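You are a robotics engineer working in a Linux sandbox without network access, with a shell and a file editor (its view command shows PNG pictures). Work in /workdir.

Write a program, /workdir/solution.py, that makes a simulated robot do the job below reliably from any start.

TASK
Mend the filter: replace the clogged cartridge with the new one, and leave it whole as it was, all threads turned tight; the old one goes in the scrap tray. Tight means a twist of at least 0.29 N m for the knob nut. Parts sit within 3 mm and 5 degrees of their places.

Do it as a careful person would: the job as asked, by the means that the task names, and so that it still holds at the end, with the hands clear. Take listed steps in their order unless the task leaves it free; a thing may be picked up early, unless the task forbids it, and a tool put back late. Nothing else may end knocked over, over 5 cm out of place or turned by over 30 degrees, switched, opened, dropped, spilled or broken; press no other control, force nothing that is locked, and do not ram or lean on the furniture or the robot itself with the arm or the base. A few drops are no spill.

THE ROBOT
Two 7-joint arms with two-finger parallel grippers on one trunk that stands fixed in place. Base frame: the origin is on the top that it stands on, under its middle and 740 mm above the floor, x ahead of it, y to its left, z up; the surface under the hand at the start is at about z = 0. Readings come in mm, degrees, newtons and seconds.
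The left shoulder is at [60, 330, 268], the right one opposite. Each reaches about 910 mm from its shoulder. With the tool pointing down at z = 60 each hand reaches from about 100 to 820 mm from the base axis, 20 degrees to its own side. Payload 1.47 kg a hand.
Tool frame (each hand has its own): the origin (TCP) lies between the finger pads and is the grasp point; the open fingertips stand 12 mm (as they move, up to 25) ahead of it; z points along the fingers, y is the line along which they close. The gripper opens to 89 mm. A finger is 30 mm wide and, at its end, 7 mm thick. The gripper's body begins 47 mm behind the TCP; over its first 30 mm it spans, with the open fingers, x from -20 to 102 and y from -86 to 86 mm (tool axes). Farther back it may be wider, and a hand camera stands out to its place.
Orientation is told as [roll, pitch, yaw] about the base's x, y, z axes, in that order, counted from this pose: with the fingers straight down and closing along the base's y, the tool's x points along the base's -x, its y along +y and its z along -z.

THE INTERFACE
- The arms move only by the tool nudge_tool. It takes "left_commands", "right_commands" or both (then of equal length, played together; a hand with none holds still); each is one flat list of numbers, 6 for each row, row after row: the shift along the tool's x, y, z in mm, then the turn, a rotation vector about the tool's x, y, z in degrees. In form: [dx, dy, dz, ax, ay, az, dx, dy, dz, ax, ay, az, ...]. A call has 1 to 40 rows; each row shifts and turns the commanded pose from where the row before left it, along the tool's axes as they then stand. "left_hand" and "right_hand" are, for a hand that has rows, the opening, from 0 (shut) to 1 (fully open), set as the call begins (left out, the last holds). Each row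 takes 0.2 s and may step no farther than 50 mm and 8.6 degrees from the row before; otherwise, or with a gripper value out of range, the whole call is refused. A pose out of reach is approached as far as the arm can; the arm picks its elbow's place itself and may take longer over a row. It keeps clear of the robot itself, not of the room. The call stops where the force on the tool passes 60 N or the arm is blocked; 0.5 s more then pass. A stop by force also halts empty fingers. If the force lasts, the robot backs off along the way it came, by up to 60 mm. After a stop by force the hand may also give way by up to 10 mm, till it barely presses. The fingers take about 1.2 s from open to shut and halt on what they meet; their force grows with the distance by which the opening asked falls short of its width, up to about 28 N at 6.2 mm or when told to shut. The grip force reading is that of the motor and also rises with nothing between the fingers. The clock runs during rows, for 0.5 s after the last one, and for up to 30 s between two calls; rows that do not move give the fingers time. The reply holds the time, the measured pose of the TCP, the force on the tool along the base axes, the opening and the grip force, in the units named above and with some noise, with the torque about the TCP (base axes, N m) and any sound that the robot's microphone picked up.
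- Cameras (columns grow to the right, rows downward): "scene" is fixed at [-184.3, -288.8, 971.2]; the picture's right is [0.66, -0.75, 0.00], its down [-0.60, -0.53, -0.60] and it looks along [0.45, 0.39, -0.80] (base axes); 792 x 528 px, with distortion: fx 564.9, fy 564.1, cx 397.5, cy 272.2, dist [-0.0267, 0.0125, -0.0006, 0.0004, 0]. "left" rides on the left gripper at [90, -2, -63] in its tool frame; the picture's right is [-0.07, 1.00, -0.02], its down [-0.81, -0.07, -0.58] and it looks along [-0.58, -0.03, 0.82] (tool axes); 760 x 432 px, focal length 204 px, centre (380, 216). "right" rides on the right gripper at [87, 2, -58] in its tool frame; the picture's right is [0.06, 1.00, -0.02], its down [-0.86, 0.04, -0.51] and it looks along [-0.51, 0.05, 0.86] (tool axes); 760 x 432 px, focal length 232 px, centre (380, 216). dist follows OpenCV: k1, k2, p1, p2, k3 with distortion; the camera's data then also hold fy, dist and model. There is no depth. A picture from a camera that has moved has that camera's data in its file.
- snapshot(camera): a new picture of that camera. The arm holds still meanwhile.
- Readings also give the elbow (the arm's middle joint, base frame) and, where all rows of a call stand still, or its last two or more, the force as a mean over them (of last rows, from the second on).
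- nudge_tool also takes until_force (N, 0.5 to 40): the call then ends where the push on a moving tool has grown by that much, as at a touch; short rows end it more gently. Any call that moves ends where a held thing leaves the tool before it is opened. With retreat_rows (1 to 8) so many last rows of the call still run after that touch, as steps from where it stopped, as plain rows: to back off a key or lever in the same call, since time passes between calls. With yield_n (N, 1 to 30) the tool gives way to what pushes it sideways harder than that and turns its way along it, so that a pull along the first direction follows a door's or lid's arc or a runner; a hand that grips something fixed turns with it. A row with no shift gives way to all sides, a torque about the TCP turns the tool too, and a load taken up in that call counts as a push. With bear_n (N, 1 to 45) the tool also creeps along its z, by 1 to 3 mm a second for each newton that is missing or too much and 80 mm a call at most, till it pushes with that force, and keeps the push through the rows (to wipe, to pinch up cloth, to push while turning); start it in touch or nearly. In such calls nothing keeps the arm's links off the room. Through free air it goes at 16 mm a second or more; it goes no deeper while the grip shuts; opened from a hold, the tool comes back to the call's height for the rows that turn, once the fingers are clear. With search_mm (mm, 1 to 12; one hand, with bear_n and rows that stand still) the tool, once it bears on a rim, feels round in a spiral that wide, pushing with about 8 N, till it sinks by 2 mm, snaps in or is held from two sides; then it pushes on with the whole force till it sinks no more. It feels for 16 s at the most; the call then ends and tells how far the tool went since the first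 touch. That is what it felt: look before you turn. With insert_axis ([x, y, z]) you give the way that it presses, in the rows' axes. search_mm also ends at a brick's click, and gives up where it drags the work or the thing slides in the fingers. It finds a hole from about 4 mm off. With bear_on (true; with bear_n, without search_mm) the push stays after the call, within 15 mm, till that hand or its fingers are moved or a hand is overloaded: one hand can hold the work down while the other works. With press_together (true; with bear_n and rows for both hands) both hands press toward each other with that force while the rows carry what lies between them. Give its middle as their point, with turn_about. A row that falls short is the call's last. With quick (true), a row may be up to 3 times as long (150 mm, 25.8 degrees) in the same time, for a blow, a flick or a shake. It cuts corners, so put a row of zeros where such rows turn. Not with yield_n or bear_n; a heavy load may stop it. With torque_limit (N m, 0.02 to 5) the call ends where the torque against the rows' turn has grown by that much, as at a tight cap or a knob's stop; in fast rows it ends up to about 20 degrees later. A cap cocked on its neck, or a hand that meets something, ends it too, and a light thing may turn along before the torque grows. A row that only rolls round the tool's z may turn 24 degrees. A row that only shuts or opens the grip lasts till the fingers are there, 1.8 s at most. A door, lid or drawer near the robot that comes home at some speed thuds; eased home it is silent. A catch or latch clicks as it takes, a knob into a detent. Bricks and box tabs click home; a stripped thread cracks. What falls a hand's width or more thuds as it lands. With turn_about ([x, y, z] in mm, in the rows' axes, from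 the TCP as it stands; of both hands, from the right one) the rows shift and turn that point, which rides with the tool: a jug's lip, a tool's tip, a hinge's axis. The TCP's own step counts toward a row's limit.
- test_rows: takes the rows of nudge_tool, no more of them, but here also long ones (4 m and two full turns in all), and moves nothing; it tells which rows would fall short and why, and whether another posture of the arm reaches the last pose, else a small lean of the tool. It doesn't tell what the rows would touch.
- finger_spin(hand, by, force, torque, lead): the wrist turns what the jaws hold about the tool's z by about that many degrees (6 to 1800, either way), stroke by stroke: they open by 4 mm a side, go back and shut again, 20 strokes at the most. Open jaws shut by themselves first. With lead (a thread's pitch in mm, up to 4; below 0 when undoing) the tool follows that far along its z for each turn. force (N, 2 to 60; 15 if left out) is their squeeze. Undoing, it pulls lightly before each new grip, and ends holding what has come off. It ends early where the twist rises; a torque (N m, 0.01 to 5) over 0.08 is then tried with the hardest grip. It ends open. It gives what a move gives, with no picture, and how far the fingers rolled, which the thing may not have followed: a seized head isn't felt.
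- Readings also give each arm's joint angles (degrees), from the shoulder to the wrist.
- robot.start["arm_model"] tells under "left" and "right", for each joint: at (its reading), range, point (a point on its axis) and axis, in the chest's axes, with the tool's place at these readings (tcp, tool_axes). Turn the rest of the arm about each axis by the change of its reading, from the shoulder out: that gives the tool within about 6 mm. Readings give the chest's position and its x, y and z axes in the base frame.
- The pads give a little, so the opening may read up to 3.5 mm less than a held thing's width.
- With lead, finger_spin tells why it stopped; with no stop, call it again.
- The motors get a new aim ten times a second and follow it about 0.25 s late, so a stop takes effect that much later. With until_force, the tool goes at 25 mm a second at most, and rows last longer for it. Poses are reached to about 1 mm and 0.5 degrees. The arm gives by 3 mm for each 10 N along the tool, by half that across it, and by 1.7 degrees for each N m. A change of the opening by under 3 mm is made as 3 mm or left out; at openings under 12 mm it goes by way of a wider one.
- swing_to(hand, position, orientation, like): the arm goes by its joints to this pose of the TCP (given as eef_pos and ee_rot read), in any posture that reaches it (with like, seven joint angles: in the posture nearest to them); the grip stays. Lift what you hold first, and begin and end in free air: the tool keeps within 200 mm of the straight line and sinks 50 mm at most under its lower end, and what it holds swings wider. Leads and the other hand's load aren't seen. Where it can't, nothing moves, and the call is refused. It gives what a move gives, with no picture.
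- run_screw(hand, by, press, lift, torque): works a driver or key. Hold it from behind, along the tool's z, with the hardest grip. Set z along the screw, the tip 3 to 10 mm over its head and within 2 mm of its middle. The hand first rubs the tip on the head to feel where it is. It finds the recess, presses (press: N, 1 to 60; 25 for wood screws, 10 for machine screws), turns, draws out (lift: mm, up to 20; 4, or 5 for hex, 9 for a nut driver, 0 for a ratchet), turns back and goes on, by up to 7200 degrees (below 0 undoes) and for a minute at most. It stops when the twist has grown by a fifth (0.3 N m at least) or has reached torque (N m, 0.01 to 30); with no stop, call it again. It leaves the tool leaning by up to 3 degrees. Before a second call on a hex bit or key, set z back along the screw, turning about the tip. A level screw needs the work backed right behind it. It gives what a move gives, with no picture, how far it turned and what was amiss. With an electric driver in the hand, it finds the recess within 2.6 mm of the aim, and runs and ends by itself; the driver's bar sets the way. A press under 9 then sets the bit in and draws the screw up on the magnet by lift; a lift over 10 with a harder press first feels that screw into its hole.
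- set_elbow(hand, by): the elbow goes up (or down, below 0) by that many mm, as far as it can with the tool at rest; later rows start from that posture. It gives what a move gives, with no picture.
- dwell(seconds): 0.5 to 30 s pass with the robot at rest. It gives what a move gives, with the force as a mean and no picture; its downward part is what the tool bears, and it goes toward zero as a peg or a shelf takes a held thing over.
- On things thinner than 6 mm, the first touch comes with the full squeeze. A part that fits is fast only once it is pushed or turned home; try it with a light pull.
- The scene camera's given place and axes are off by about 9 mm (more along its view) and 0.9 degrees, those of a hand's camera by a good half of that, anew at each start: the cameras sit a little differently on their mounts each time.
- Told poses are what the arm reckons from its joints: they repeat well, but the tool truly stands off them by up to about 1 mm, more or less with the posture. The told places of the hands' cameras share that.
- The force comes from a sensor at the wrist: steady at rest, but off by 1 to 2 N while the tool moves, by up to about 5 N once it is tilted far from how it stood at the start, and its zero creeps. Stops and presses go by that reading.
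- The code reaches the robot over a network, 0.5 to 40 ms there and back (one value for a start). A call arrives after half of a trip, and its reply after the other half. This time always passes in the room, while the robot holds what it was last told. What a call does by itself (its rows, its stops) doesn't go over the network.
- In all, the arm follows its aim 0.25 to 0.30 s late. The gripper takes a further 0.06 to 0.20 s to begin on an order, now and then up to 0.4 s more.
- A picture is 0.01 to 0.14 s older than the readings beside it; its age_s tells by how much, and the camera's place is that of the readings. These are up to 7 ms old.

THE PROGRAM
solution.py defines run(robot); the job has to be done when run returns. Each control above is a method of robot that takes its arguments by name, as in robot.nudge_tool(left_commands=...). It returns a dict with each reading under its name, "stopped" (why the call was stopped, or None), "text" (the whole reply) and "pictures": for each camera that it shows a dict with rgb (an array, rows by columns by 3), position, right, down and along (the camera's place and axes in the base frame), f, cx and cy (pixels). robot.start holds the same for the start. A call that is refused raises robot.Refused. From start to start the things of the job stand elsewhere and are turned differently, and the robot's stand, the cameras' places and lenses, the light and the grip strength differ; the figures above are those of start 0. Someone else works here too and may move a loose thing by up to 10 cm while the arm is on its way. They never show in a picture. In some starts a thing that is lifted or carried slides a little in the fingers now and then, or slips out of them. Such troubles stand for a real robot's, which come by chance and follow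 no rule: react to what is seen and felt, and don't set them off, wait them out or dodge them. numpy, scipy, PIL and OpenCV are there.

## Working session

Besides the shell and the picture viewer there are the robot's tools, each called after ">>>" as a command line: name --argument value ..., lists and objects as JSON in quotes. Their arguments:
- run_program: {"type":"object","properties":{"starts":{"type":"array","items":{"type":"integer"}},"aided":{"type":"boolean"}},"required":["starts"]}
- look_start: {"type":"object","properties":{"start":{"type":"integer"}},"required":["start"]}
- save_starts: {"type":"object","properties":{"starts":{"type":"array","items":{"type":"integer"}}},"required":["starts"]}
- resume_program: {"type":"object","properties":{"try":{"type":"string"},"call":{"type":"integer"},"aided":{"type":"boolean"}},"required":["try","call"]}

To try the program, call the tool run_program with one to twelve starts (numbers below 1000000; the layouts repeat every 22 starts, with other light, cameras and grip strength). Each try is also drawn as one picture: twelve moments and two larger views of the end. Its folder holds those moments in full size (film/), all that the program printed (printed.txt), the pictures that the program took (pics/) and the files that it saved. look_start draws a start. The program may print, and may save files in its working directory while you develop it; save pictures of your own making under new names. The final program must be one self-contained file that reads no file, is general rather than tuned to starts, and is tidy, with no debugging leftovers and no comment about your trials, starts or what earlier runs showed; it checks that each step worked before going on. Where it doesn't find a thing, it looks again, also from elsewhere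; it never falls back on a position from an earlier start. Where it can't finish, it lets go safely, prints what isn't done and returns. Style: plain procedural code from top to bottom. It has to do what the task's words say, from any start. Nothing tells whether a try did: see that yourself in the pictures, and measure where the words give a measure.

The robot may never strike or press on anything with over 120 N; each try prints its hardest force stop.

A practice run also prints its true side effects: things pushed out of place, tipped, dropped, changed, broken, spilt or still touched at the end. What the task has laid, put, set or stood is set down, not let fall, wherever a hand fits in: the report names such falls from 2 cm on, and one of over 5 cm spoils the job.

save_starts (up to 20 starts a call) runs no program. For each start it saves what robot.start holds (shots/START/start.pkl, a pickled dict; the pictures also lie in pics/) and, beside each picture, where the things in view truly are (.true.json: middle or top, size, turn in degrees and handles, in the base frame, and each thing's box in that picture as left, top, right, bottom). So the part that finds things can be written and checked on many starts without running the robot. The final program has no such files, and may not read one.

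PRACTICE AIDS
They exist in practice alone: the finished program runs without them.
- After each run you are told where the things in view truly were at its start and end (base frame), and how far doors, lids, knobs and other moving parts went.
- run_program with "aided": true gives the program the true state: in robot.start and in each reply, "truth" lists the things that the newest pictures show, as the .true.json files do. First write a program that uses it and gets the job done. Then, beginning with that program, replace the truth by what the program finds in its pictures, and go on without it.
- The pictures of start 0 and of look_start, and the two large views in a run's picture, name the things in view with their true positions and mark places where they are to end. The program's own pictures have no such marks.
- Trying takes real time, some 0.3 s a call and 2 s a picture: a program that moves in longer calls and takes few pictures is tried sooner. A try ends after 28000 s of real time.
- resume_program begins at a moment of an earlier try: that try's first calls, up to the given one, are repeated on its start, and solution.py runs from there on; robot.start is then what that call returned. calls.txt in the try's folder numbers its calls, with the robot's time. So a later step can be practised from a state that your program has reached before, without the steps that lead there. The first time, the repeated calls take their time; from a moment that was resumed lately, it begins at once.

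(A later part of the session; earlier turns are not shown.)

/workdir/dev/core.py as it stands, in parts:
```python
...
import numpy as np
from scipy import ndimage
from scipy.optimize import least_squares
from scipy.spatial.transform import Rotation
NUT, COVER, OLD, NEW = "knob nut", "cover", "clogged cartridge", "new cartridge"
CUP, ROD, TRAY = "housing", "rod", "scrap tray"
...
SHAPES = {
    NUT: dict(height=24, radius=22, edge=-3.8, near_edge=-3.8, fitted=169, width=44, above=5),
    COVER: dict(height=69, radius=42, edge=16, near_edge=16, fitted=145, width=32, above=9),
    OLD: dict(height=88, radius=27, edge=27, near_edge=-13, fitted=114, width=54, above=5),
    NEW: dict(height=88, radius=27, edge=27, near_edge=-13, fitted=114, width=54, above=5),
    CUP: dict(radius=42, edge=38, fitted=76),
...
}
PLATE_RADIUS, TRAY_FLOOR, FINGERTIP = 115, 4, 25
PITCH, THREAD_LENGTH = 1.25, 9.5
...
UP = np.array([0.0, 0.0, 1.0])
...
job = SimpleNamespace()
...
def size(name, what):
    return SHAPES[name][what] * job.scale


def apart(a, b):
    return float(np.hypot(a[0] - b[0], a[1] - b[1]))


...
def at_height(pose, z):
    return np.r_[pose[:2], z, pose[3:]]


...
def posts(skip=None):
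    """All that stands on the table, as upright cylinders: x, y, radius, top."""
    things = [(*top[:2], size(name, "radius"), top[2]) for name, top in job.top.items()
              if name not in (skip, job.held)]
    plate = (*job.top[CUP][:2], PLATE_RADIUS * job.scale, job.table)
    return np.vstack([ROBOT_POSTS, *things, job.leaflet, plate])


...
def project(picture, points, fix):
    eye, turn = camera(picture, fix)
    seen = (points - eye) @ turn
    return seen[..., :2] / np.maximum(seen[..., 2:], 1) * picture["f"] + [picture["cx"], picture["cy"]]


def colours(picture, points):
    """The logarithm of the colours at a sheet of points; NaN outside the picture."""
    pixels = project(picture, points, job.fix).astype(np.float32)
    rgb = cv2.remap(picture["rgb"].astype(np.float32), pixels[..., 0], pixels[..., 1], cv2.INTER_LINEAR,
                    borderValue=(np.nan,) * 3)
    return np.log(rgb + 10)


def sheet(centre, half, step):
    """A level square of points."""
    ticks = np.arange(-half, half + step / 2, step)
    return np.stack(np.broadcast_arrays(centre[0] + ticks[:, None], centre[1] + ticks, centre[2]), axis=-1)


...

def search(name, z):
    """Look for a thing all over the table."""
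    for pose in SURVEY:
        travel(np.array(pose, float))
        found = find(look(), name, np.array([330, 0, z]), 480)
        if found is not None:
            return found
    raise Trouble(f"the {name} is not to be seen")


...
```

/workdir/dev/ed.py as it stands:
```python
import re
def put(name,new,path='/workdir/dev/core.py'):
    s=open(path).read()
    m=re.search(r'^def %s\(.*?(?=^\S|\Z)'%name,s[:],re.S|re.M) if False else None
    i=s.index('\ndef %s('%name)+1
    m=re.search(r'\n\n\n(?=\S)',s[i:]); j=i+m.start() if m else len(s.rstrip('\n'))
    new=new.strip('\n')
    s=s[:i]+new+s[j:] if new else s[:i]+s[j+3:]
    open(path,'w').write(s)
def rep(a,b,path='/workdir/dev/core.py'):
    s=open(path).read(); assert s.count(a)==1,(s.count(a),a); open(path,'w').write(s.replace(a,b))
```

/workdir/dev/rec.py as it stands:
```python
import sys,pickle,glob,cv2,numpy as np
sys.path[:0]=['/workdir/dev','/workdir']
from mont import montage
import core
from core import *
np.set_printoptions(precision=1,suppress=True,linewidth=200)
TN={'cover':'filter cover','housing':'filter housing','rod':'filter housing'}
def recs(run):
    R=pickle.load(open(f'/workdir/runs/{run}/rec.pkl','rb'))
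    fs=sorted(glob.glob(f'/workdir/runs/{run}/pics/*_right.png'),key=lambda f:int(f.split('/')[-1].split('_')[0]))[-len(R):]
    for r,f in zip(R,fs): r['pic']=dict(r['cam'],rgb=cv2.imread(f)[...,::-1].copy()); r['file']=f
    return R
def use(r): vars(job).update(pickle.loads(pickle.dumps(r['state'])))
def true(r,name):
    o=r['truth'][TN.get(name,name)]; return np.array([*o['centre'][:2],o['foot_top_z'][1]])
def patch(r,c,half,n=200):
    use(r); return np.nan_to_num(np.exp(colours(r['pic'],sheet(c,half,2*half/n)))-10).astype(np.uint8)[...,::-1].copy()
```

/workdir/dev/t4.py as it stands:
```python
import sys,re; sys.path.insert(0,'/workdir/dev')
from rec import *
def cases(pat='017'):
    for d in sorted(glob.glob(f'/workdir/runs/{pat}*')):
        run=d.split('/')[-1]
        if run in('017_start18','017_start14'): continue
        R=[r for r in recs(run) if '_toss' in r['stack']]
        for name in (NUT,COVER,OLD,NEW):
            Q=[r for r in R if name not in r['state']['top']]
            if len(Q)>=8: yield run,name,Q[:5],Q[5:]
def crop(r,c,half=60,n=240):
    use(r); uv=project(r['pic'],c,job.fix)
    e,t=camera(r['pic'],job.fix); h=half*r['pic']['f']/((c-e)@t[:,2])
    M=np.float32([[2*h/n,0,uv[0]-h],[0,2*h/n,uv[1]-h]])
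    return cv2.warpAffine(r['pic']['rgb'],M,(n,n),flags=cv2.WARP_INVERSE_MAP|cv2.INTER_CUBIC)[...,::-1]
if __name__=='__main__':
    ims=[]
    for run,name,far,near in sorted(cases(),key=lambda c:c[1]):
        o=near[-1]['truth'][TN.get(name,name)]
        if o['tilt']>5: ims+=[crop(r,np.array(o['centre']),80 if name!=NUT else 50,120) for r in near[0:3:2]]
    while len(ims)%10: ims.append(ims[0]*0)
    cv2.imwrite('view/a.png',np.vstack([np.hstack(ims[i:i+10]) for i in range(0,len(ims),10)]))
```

View /workdir/view/a.png

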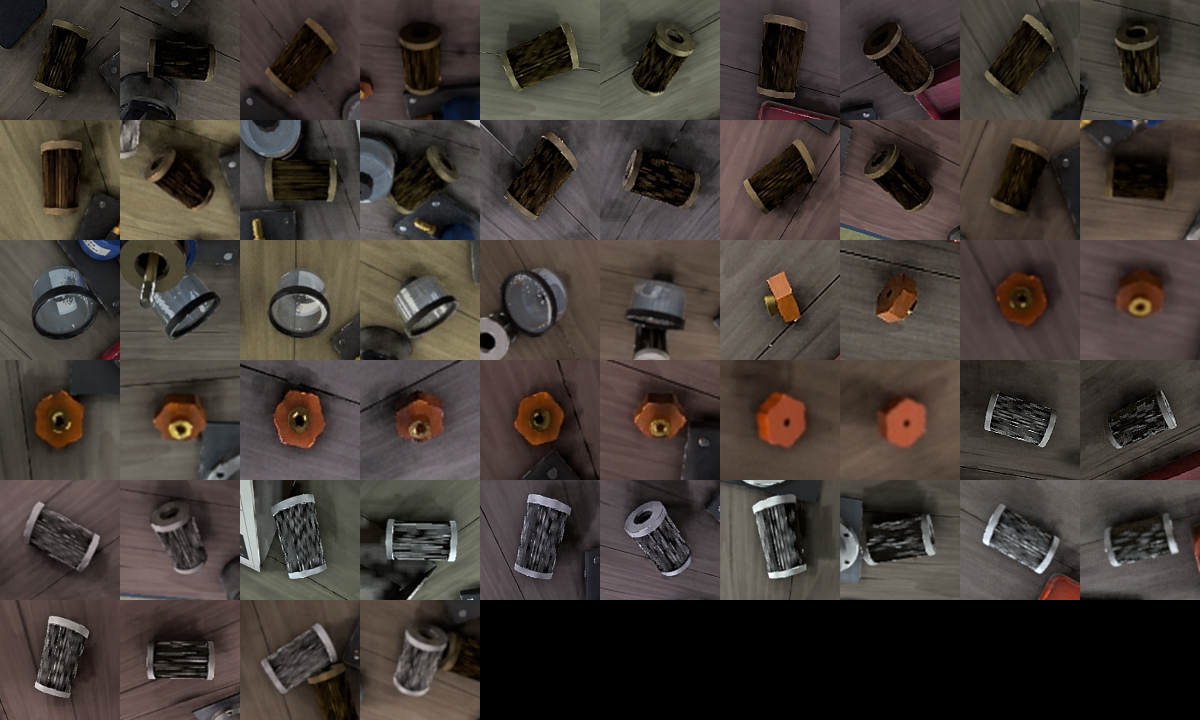

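```bash
cd /workdir && python3 - <<'E'
import sys; sys.path.insert(0,'/workdir/dev')
from ed import *
rep("from scipy import ndimage\n","from scipy import ndimage, signal\n")
rep('''PLATE_RADIUS,''','''# How a part shows, whichever way it lies: the weights of red, green and blue that bring it out, and the
# rings in that tint, each as inner radius, outer radius, foot and top.
BODIES = {
    NUT: ((1, -0.5, -0.5), [(0, 21, 12, 24), (0, 8, 0, 12)]),
    COVER: ((0, 0, -1), [(36, 42, 0, 6), (0, 14, 55, 69)]),
    OLD: ((0.25, 0.25, -1), [(0, 26, 7, 81)]),
    NEW: ((0, 0.5, 0.5), [(13, 27, 0, 7), (13, 27, 81, 88)]),
}
PLATE_RADIUS,''')
rep('''def search(name, z):''','''def carve(name, pictures, points, step):
    """For a block of points, how much each stands out in a part's tint from all sides at once."""
    flat = points.reshape(len(points), -1, 3)
    tints = np.sort([colours(picture, flat) @ np.float32(BODIES[name][0]) for picture in pictures], axis=0)
    solid = tints[:2].mean(axis=0).reshape(points.shape[:3])
    solid = np.nan_to_num(solid - np.nanmedian(solid)).clip(0, 0.7)
    return solid


def fit_body(name, pictures, centre, half, step):
    """The middle and the axis of a part that lies anyhow within `half` of a place, and how clearly it shows."""
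    points = sheet(at_height(centre, job.table), half, step)[:, :, None] + np.arange(0, 110, step)[:, None] * UP
    solid = carve(name, pictures, points, step)
    cube = np.moveaxis(np.indices([2 * (66 // step) + 1] * 3) - 66 // step, 0, -1) * step / job.scale
    height, radius = size(name, "height"), size(name, "radius")
    taken = np.zeros(points.shape[:2], bool)
    for x, y, reach, top in posts(name):
        if top > job.table + 45:
            taken |= np.hypot(points[..., 0, 0] - x, points[..., 0, 1] - y) < min(reach, 50) + 12

    def fit(tilt, yaw):
        axis = Rotation.from_euler("ZY", [yaw, tilt], degrees=True).apply(UP)
        along, across = cube @ axis + SHAPES[name]["height"] / 2, np.linalg.norm(np.cross(cube, axis), axis=-1)
        outside = np.min([np.max([a - across, across - b, c - along, along - d], axis=0)
                          for a, b, c, d in BODIES[name][1]], axis=0)
        body = np.clip(0.5 - outside / step, 0, 1)
        shell = np.clip(0.5 - (outside - 9) / step, 0, 1) - body
        score = signal.correlate(solid, np.float32(body / body.sum() - shell / shell.sum()), "same", "fft")
        score[taken] = 0
        score[..., :int(min(height / 2, radius) / step - 1)] = 0
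        best = np.unravel_index(score.argmax(), score.shape)
        return score[best], tilt, yaw, points[best]

    _, tilt, yaw, _ = max(fit(tilt, yaw) for tilt in range(0, 181, 45) for yaw in range(0, 360, 20 if tilt % 180 else 360))
    for spread in (10, 4):
        best = max(fit(tilt + a, yaw + b) for a in (-spread, 0, spread) for b in (-spread, 0, spread))
        _, tilt, yaw, _ = best
    return best


def search(name, z):''')
rep("[(0, 21, 12, 24), (0, 8, 0, 12)]","[(-9, 21, 12, 24), (-9, 8, 0, 16)]")
rep("(0, 14, 55, 69)","(-9, 14, 55, 69)")
rep("(0, 26, 7, 81)","(-9, 26, 7, 81)")
E
cat > dev/t5.py <<'E'
from t4 import *
import time
for run,name,far,near in sorted(cases(),key=lambda c:c[1]):
    if name not in eval(sys.argv[1]): continue
    o=near[-1]['truth'][TN.get(name,name)]; c=np.array(o['centre']); use(far[0]); t=time.time(); s=''
    if 'f' in sys.argv[2]:
        a=fit_body(name,[r['pic'] for r in far],np.array([330,0,0.]),420,5); s+='far %.2f d%3.0f '%(a[0],np.linalg.norm(a[3]-c))
    if 'n' in sys.argv[2]:
        b=fit_body(name,[r['pic'] for r in near],c+[5,7,0],80,2); s+='near %.2f tilt %d yaw %d %s'%(b[0],b[1],b[2],b[3]-c)
    print(run[9:],name[:5],o['tilt'],int(o['yaw']%360),'|',s,'%.0fs'%(time.time()-t),flush=True)
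E
cd dev; python3 t5.py "(NUT,COVER)" fn > /tmp/a.txt & python3 t5.py "(OLD,NEW)" fn > /tmp/b.txt; wait; cat /tmp/a.txt /tmp/b.txt
```

```text
12 cover 0 343 | far 0.25 d 44 near 0.28 tilt 176 yaw 14 [-1.  -1.  43.1] 6s
13 cover 0 10 | far 0.22 d 36 near 0.26 tilt 139 yaw 4 [-17.   -1.   36.3] 6s
15 cover 0 196 | far 0.28 d  3 near 0.30 tilt -6 yaw 14 [ 3.   1.  -1.9] 6s
16 cover 137 294 | far 0.21 d413 near 0.22 tilt 90 yaw 4 [ 51.  -63.    5.4] 6s
17 cover 137 113 | far 0.26 d317 near 0.14 tilt 121 yaw 56 [-43. -53.  16.] 6s
19 cover 0 9 | far 0.23 d 37 near 0.28 tilt 149 yaw 184 [13.  -1.  42.1] 6s
21 cover 0 77 | far 0.26 d 43 near 0.28 tilt 180 yaw 14 [ 1. -1. 44.] 6s
6 cover 143 126 | far 0.24 d507 near 0.23 tilt 100 yaw 194 [-25.   -3.    7.9] 6s
1 knob  90 343 | far 0.39 d  4 near 0.44 tilt 90 yaw 80 [ 1.  -1.   0.1] 6s
12 knob  180 315 | far 0.34 d  5 near 0.42 tilt 176 yaw 14 [ 1.  -1.   3.1] 6s
13 knob  0 149 | far 0.34 d278 near 0.44 tilt 104 yaw 284 [-1.   9.   8.3] 6s
15 knob  0 237 | far 0.40 d  7 near 0.45 tilt 39 yaw 266 [ 1.   5.  -1.9] 6s
16 knob  180 208 | far 0.40 d  5 near 0.42 tilt 176 yaw 14 [-1.  -1.  -0.6] 6s
17 knob  0 348 | far 0.37 d  6 near 0.43 tilt 121 yaw 94 [ 1. -7. 10.] 6s
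19 knob  0 355 | far 0.38 d  9 near 0.44 tilt 41 yaw 56 [-5.  -7.  -3.9] 6s
20 knob  180 87 | far 0.33 d 12 near 0.38 tilt 170 yaw 14 [-1.  -1.   2.3] 6s
21 knob  180 224 | far 0.32 d  4 near 0.37 tilt 174 yaw 14 [-1. -1.  1.] 6s
6 knob  35 200 | far 0.31 d298 near 0.42 tilt 84 yaw 276 [-1.   7.   2.9] 6s
1 clogg 90 207 | far 0.27 d271 near 0.31 tilt 170 yaw 0 [11.   7.  11.1] 6s
12 clogg 90 280 | far 0.32 d  7 near 0.38 tilt 90 yaw 190 [-1.  -1.  -1.9] 6s
13 clogg 90 206 | far 0.31 d326 near 0.33 tilt 90 yaw 296 [ 1.  -1.  -0.7] 6s
15 clogg 90 100 | far 0.30 d200 near 0.36 tilt 94 yaw 186 [ 3.   1.  -0.9] 6s
16 clogg 90 297 | far 0.32 d  8 near 0.39 tilt 90 yaw 206 [-1.  -1.  -1.6] 6s
17 clogg 90 334 | far 0.29 d415 near 0.31 tilt 90 yaw 334 [ 7. -9. -2.] 6s
19 clogg 90 239 | far 0.31 d 16 near 0.32 tilt 141 yaw 286 [ 3.  -1.   8.1] 6s
20 clogg 90 265 | far 0.26 d569 near 0.01 tilt 125 yaw 100 [-53.   59.   55.3] 6s
21 clogg 90 149 | far 0.34 d  6 near 0.32 tilt 90 yaw 306 [ -9. -15.  -3.] 6s
6 clogg 90 7 | far 0.28 d242 near 0.37 tilt 90 yaw 276 [-1.  -3.  -2.1] 6s
1 new c 90 357 | far 0.23 d341 near 0.13 tilt 86 yaw 266 [-1.  -1.   7.1] 6s
12 new c 90 119 | far 0.18 d179 near 0.19 tilt 180 yaw 14 [-53.   63.   42.1] 7s
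13 new c 90 129 | far 0.24 d  4 near 0.23 tilt 90 yaw 216 [-1.  -1.   3.3] 7s
15 new c 90 328 | far 0.23 d144 near 0.16 tilt 100 yaw 234 [49.  69.  11.1] 6s
16 new c 90 204 | far 0.16 d601 near 0.18 tilt 90 yaw 270 [-51.   43.   54.4] 7s
19 new c 90 173 | far 0.17 d586 near 0.19 tilt 90 yaw 260 [ 1.  -1.   5.1] 6s
21 new c 90 324 | far 0.19 d614 near 0.17 tilt 86 yaw 236 [ 1. -3.  7.] 6s
6 new c 90 108 | far 0.20 d594 near 0.20 tilt 86 yaw 200 [-3.   1.   5.9] 6s
```

```bash
cd /workdir && python3 - <<'E'
import sys,re; sys.path.insert(0,'/workdir/dev')
from ed import *
rep("from scipy import ndimage, signal\n","from scipy import ndimage\n")
s=open('dev/core.py').read()
i=s.index('# How a part shows'); j=s.index('PLATE_RADIUS,')
s=s[:i]+'''# Each part as a stack of cylinders (radius, foot, top), and the tilts at which it can come to rest.
CARTRIDGE = [(27, 0, 7), (26, 7, 81), (27, 81, 88)]
BODIES = {NUT: [(8, 0, 12), (20.5, 12, 24)], COVER: [(41.5, 0, 6), (38, 6, 45), (16, 45, 69)],
          OLD: CARTRIDGE, NEW: CARTRIDGE}
RESTS = {NUT: (0, 38, 90, 180), COVER: (0, 95, 137, 180), OLD: (0, 90), NEW: (0, 90)}
'''+s[j:]
open('dev/core.py','w').write(s)
put('carve','''
def edge_map(picture):
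    """Each pixel's edge as a complex number: its strength, and twice the angle of its normal."""
    shades = np.log(picture["rgb"] + 20.0)
    across, down = (ndimage.gaussian_filter(shades, (1, 1, 0), order) for order in ((0, 1, 0), (1, 0, 0)))
    edges = ndimage.gaussian_filter(((across + 1j * down) ** 2).sum(axis=2), 0.7)
    return edges / (np.abs(edges) + 0.01)


def visible_edges(name, axis, sight):
    """Points on a part's edges, from its foot, and their directions, as seen from the side `sight`."""
    body = np.array(BODIES[name]) * job.scale
    side = np.cross(axis, sight) / np.linalg.norm(np.cross(axis, sight))
    points, directions = [], []
    for radius, foot, top in body:
        spokes = Rotation.from_rotvec(np.arange(0, 2 * np.pi, 8 / radius)[:, None] * axis).apply(side)
        line = np.arange(foot + 3, top, 6)[:, None] * axis
        points += [radius * spokes + foot * axis, radius * spokes + top * axis, line + radius * side, line - radius * side]
        directions += [np.cross(axis, spokes)] * 2 + [0 * line + axis] * 2
    points, directions = np.vstack(points), np.vstack(directions)
    nearer = points[:, None] + np.array([2, 5, 10, 20, 35])[:, None] * sight / np.linalg.norm(sight)
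    along, out = (nearer @ axis)[..., None], np.linalg.norm(np.cross(nearer, axis), axis=2)[..., None]
    hidden = ((out < body[:, 0]) & (body[:, 1] < along) & (along < body[:, 2])).any(axis=(1, 2))
    return points[~hidden], directions[~hidden]
''')
put('fit_body','''
def fit_body(name, pictures, place, step):
    """How a part rests near a place: how well its edges show there, the middle of its foot, its tilt and its yaw."""
    for picture in pictures:
        if "edges" not in picture:
            picture["edges"] = edge_map(picture)
    fits = []
    for tilt in RESTS[name]:
        for yaw in range(0, 360, 3 * step if tilt % 180 else 360):
            axis = Rotation.from_euler("ZY", [yaw, tilt], degrees=True).apply(UP)
            foot = at_height(place - size(name, "height") / 2 * axis, job.table + foot_height(name, tilt))
            feet = sheet(foot, 6 * step, step).reshape(-1, 3)
            scores = []
            for picture in pictures:
                points, directions = visible_edges(name, axis, picture["position"] - foot)
                runs = project(picture, foot + points + directions, job.fix) - project(picture, foot + points, job.fix)
                pixels = project(picture, feet[:, None] + points, job.fix)
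                edges = ndimage.map_coordinates(picture["edges"], [pixels[..., 1], pixels[..., 0]], order=0)
                scores.append(np.maximum(0, -(edges * np.exp(-2j * np.angle(runs @ [1, 1j]))).real).mean(axis=1))
            score = np.mean(scores, axis=0)
            fits.append((score.max(), feet[score.argmax()], tilt, yaw))
    return max(fits, key=lambda fit: fit[0])


def foot_height(name, tilt):
    """How high the middle of a tilted part's foot is over what it rests on."""
    sin, cos = np.sin(np.radians(tilt)), np.cos(np.radians(tilt))
    return job.scale * max(radius * sin - level * cos for radius, *levels in BODIES[name] for level in levels)


def changes(name, pictures):
    """The places on the table that have changed most since the first survey, with no known thing there."""
    points = sheet([330, 0, job.table + 20], 560, 4)
    views = []
    for then, now in zip(job.survey, pictures):
        change = colours(now, points) - colours(then, points)
        views.append(np.linalg.norm(change - np.nanmedian(change, axis=(0, 1)), axis=2))
    change = ndimage.gaussian_filter(np.nan_to_num(np.sort(views, axis=0)[:2].mean(axis=0)).clip(0, 0.6), 3)
    for other in (NUT, COVER, OLD, NEW, CUP):
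        if other != name and other in job.top:
            change[np.linalg.norm((points - job.top[other])[..., :2], axis=2) < size(other, "radius") + 10] = 0
    for _ in range(6):
        place = points[np.unravel_index(change.argmax(), change.shape)]
        change[np.linalg.norm(points - place, axis=2) < 40] = 0
        yield place
''')
E
cat > dev/t5.py <<'E'
from t4 import *
import time
def mid(name,b):
    ax=Rotation.from_euler("ZY", [b[3], b[2]], degrees=True).apply(UP); return b[1]+ax*size(name,'height')/2
for run,name,far,near in sorted(cases(),key=lambda c:c[1]):
    if name not in eval(sys.argv[1]): continue
    o=near[-1]['truth'][TN.get(name,name)]; c=np.array(o['centre']); use(far[0]); t=time.time(); s=''
    job.survey=[r['pic'] for r in recs(run)[:3]]
    if 'f' in sys.argv[2]:
        P=[r['pic'] for r in far]; C=list(changes(name,P)); F=[fit_body(name,P,p,5) for p in C]
        s+='d %s sc %s '%([int(apart(mid(name,f),c)) for f in F],[int(100*f[0]) for f in F])
    if 'n' in sys.argv[2]:
        P=[r['pic'] for r in near]
        b=fit_body(name,P,c+[5,7,0],2); s+='near %.2f tilt %d yaw %d %s'%(b[0],b[2],(b[3]-o['yaw'])%180,mid(name,b)-c)
        R=RESTS[name]; RESTS[name]=[x for x in R if x!=b[2]]; s+=' 2nd %.2f'%fit_body(name,P,c+[5,7,0],3)[0]; RESTS[name]=R
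    print(run[9:],name[:3],o['tilt'],'|',s,'%.0fs'%(time.time()-t),flush=True)
E
cd dev; python3 t5.py "(NUT,COVER)" fn > /tmp/a.txt & python3 t5.py "(OLD,NEW)" fn > /tmp/b.txt; wait; cat /tmp/a.txt /tmp/b.txt | tr -d ,
```

```text
12 cov 0 | d [643 600 558 232 2 639] sc [8 13 15 14 52 13] near 0.54 tilt 0 yaw 17 [1.  1.  2.3] 2nd 0.20 4s
13 cov 0 | d [177 542 3 597 27 558] sc [28 12 62 12 29 12] near 0.62 tilt 0 yaw 170 [-1.  -1.   0.7] 2nd 0.29 4s
15 cov 0 | d [920 2 135 855 2 915] sc [11 52 17 11 53 9] near 0.67 tilt 0 yaw 164 [ 1.  -1.   0.9] 2nd 0.28 4s
16 cov 137 | d [3 219 600 99 2 14] sc [60 20 9 37 54 35] near 0.55 tilt 137 yaw 132 [ 3.   1.  -0.4] 2nd 0.28 4s
17 cov 137 | d [495 1 398 455 488 15] sc [11 55 11 11 11 39] near 0.50 tilt 137 yaw 151 [1.  3.  1.5] 2nd 0.28 4s
19 cov 0 | d [632 617 231 6 632 3] sc [12 10 24 60 12 52] near 0.58 tilt 0 yaw 171 [-1. -1. -2.] 2nd 0.24 4s
21 cov 0 | d [556 284 2 547 295 6] sc [14 27 62 11 35 45] near 0.66 tilt 0 yaw 103 [ 1.  -1.   0.6] 2nd 0.20 4s
6 cov 143 | d [387 16 6 583 652 762] sc [16 43 54 14 11 11] near 0.50 tilt 137 yaw 54 [ 1.   1.  -1.4] 2nd 0.31 4s
1 kno 90 | d [4 530 361 368 377 435] sc [48 18 13 12 12 20] near 0.50 tilt 90 yaw 83 [-1.   1.   1.3] 2nd 0.44 2s
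12 kno 180 | d [6 603 600 831 507 632] sc [40 11 12 18 24 11] near 0.51 tilt 180 yaw 45 [1.  1.  2.7] 2nd 0.33 2s
13 kno 0 | d [2 388 473 420 1 422] sc [52 14 10 14 53 13] near 0.52 tilt 0 yaw 31 [ 1.  -1.   0.3] 2nd 0.49 2s
15 kno 0 | d [1 744 741 825 746 653] sc [61 12 12 17 11 22] near 0.57 tilt 0 yaw 123 [-1.  -1.   0.2] 2nd 0.44 2s
16 kno 180 | d [2 328 389 498 270 371] sc [54 12 11 18 39 10] near 0.55 tilt 180 yaw 152 [ 1.  -1.  -0.6] 2nd 0.43 2s
17 kno 0 | d [2 717 749 728 607 607] sc [55 13 12 11 21 20] near 0.49 tilt 0 yaw 12 [1.  1.  1.1] 2nd 0.39 2s
19 kno 0 | d [6 618 640 265 856 600] sc [55 11 11 36 19 12] near 0.59 tilt 0 yaw 5 [-1.  -1.  -2.1] 2nd 0.59 2s
20 kno 180 | d [2 622 492 383 323 684] sc [50 38 46 34 40 11] near 0.53 tilt 180 yaw 93 [-1.   1.   0.3] 2nd 0.40 2s
21 kno 180 | d [2 729 174 711 743 733] sc [48 13 41 14 10 13] near 0.55 tilt 180 yaw 136 [-1.   1.   0.3] 2nd 0.39 2s
6 kno 35 | d [2 652 1081 658 6 627] sc [48 10 9 13 39 14] near 0.54 tilt 38 yaw 70 [-1.   1.  -1.3] 2nd 0.47 2s
1 clo 90 | d [2 1 156 522 14 141] sc [43 44 34 12 32 28] near 0.60 tilt 90 yaw 87 [1.  1.  2.4] 2nd 0.26 2s
12 clo 90 | d [7 16 669 20 611 3] sc [43 27 9 34 11 44] near 0.44 tilt 90 yaw 92 [ 1.  -1.   2.1] 2nd 0.23 2s
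13 clo 90 | d [560 769 527 774 351 345] sc [29 9 28 9 40 14] near 0.62 tilt 90 yaw 88 [-1.   1.   0.2] 2nd 0.21 2s
15 clo 90 | d [2 665 4 0 672 537] sc [50 9 44 51 11 9] near 0.64 tilt 90 yaw 92 [ 1.  -1.   0.3] 2nd 0.19 2s
16 clo 90 | d [2 13 8 6 7 5] sc [53 32 41 43 40 47] near 0.57 tilt 90 yaw 87 [-1.   1.  -0.5] 2nd 0.25 2s
17 clo 90 | d [1 14 0 103 8 111] sc [53 30 53 39 37 52] near 0.54 tilt 90 yaw 92 [1.  1.  1.1] 2nd 0.23 2s
19 clo 90 | d [1 4 187 675 74 660] sc [51 54 28 9 30 10] near 0.54 tilt 90 yaw 91 [-1.  -1.  -1.4] 2nd 0.21 2s
20 clo 90 | d [352 380 229 352 420 393] sc [20 23 21 20 19 21] near 0.63 tilt 90 yaw 89 [-1.   1.   0.4] 2nd 0.30 2s
21 clo 90 | d [3 20 2 607 19 3] sc [53 32 53 12 32 46] near 0.65 tilt 90 yaw 91 [ 1.  -1.   0.5] 2nd 0.24 2s
6 clo 90 | d [2 4 79 17 2 124] sc [46 43 25 30 46 31] near 0.48 tilt 90 yaw 89 [-1.   1.  -0.2] 2nd 0.22 2s
1 new 90 | d [392 76 521 417 584 396] sc [40 25 19 32 21 44] near 0.64 tilt 90 yaw 93 [1.  1.  2.4] 2nd 0.27 2s
12 new 90 | d [281 280 11 581 267 278] sc [43 42 31 10 15 42] near 0.50 tilt 90 yaw 91 [ 3.  -1.   2.1] 2nd 0.26 2s
13 new 90 | d [343 530 400 766 276 439] sc [17 27 15 14 37 28] near 0.54 tilt 90 yaw 87 [-1.   1.   0.2] 2nd 0.26 2s
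15 new 90 | d [399 7 2 395 3 35] sc [48 46 60 39 55 26] near 0.65 tilt 90 yaw 92 [ 1.  -1.   0.3] 2nd 0.29 2s
16 new 90 | d [4 191 72 23 106 1] sc [47 44 22 35 24 48] near 0.66 tilt 90 yaw 90 [ 1.   1.  -0.5] 2nd 0.27 2s
19 new 90 | d [258 512 258 238 6 257] sc [48 11 38 29 40 49] near 0.57 tilt 90 yaw 91 [ 1.  -1.  -2.4] 2nd 0.25 2s
21 new 90 | d [218 21 217 222 2 44] sc [50 29 50 50 53 20] near 0.60 tilt 90 yaw 90 [-1.  -1.   0.5] 2nd 0.27 2s
6 new 90 | d [69 69 70 77 230 3] sc [43 45 32 39 13 42] near 0.61 tilt 90 yaw 90 [-1.   1.  -0.2] 2nd 0.27 2s
```

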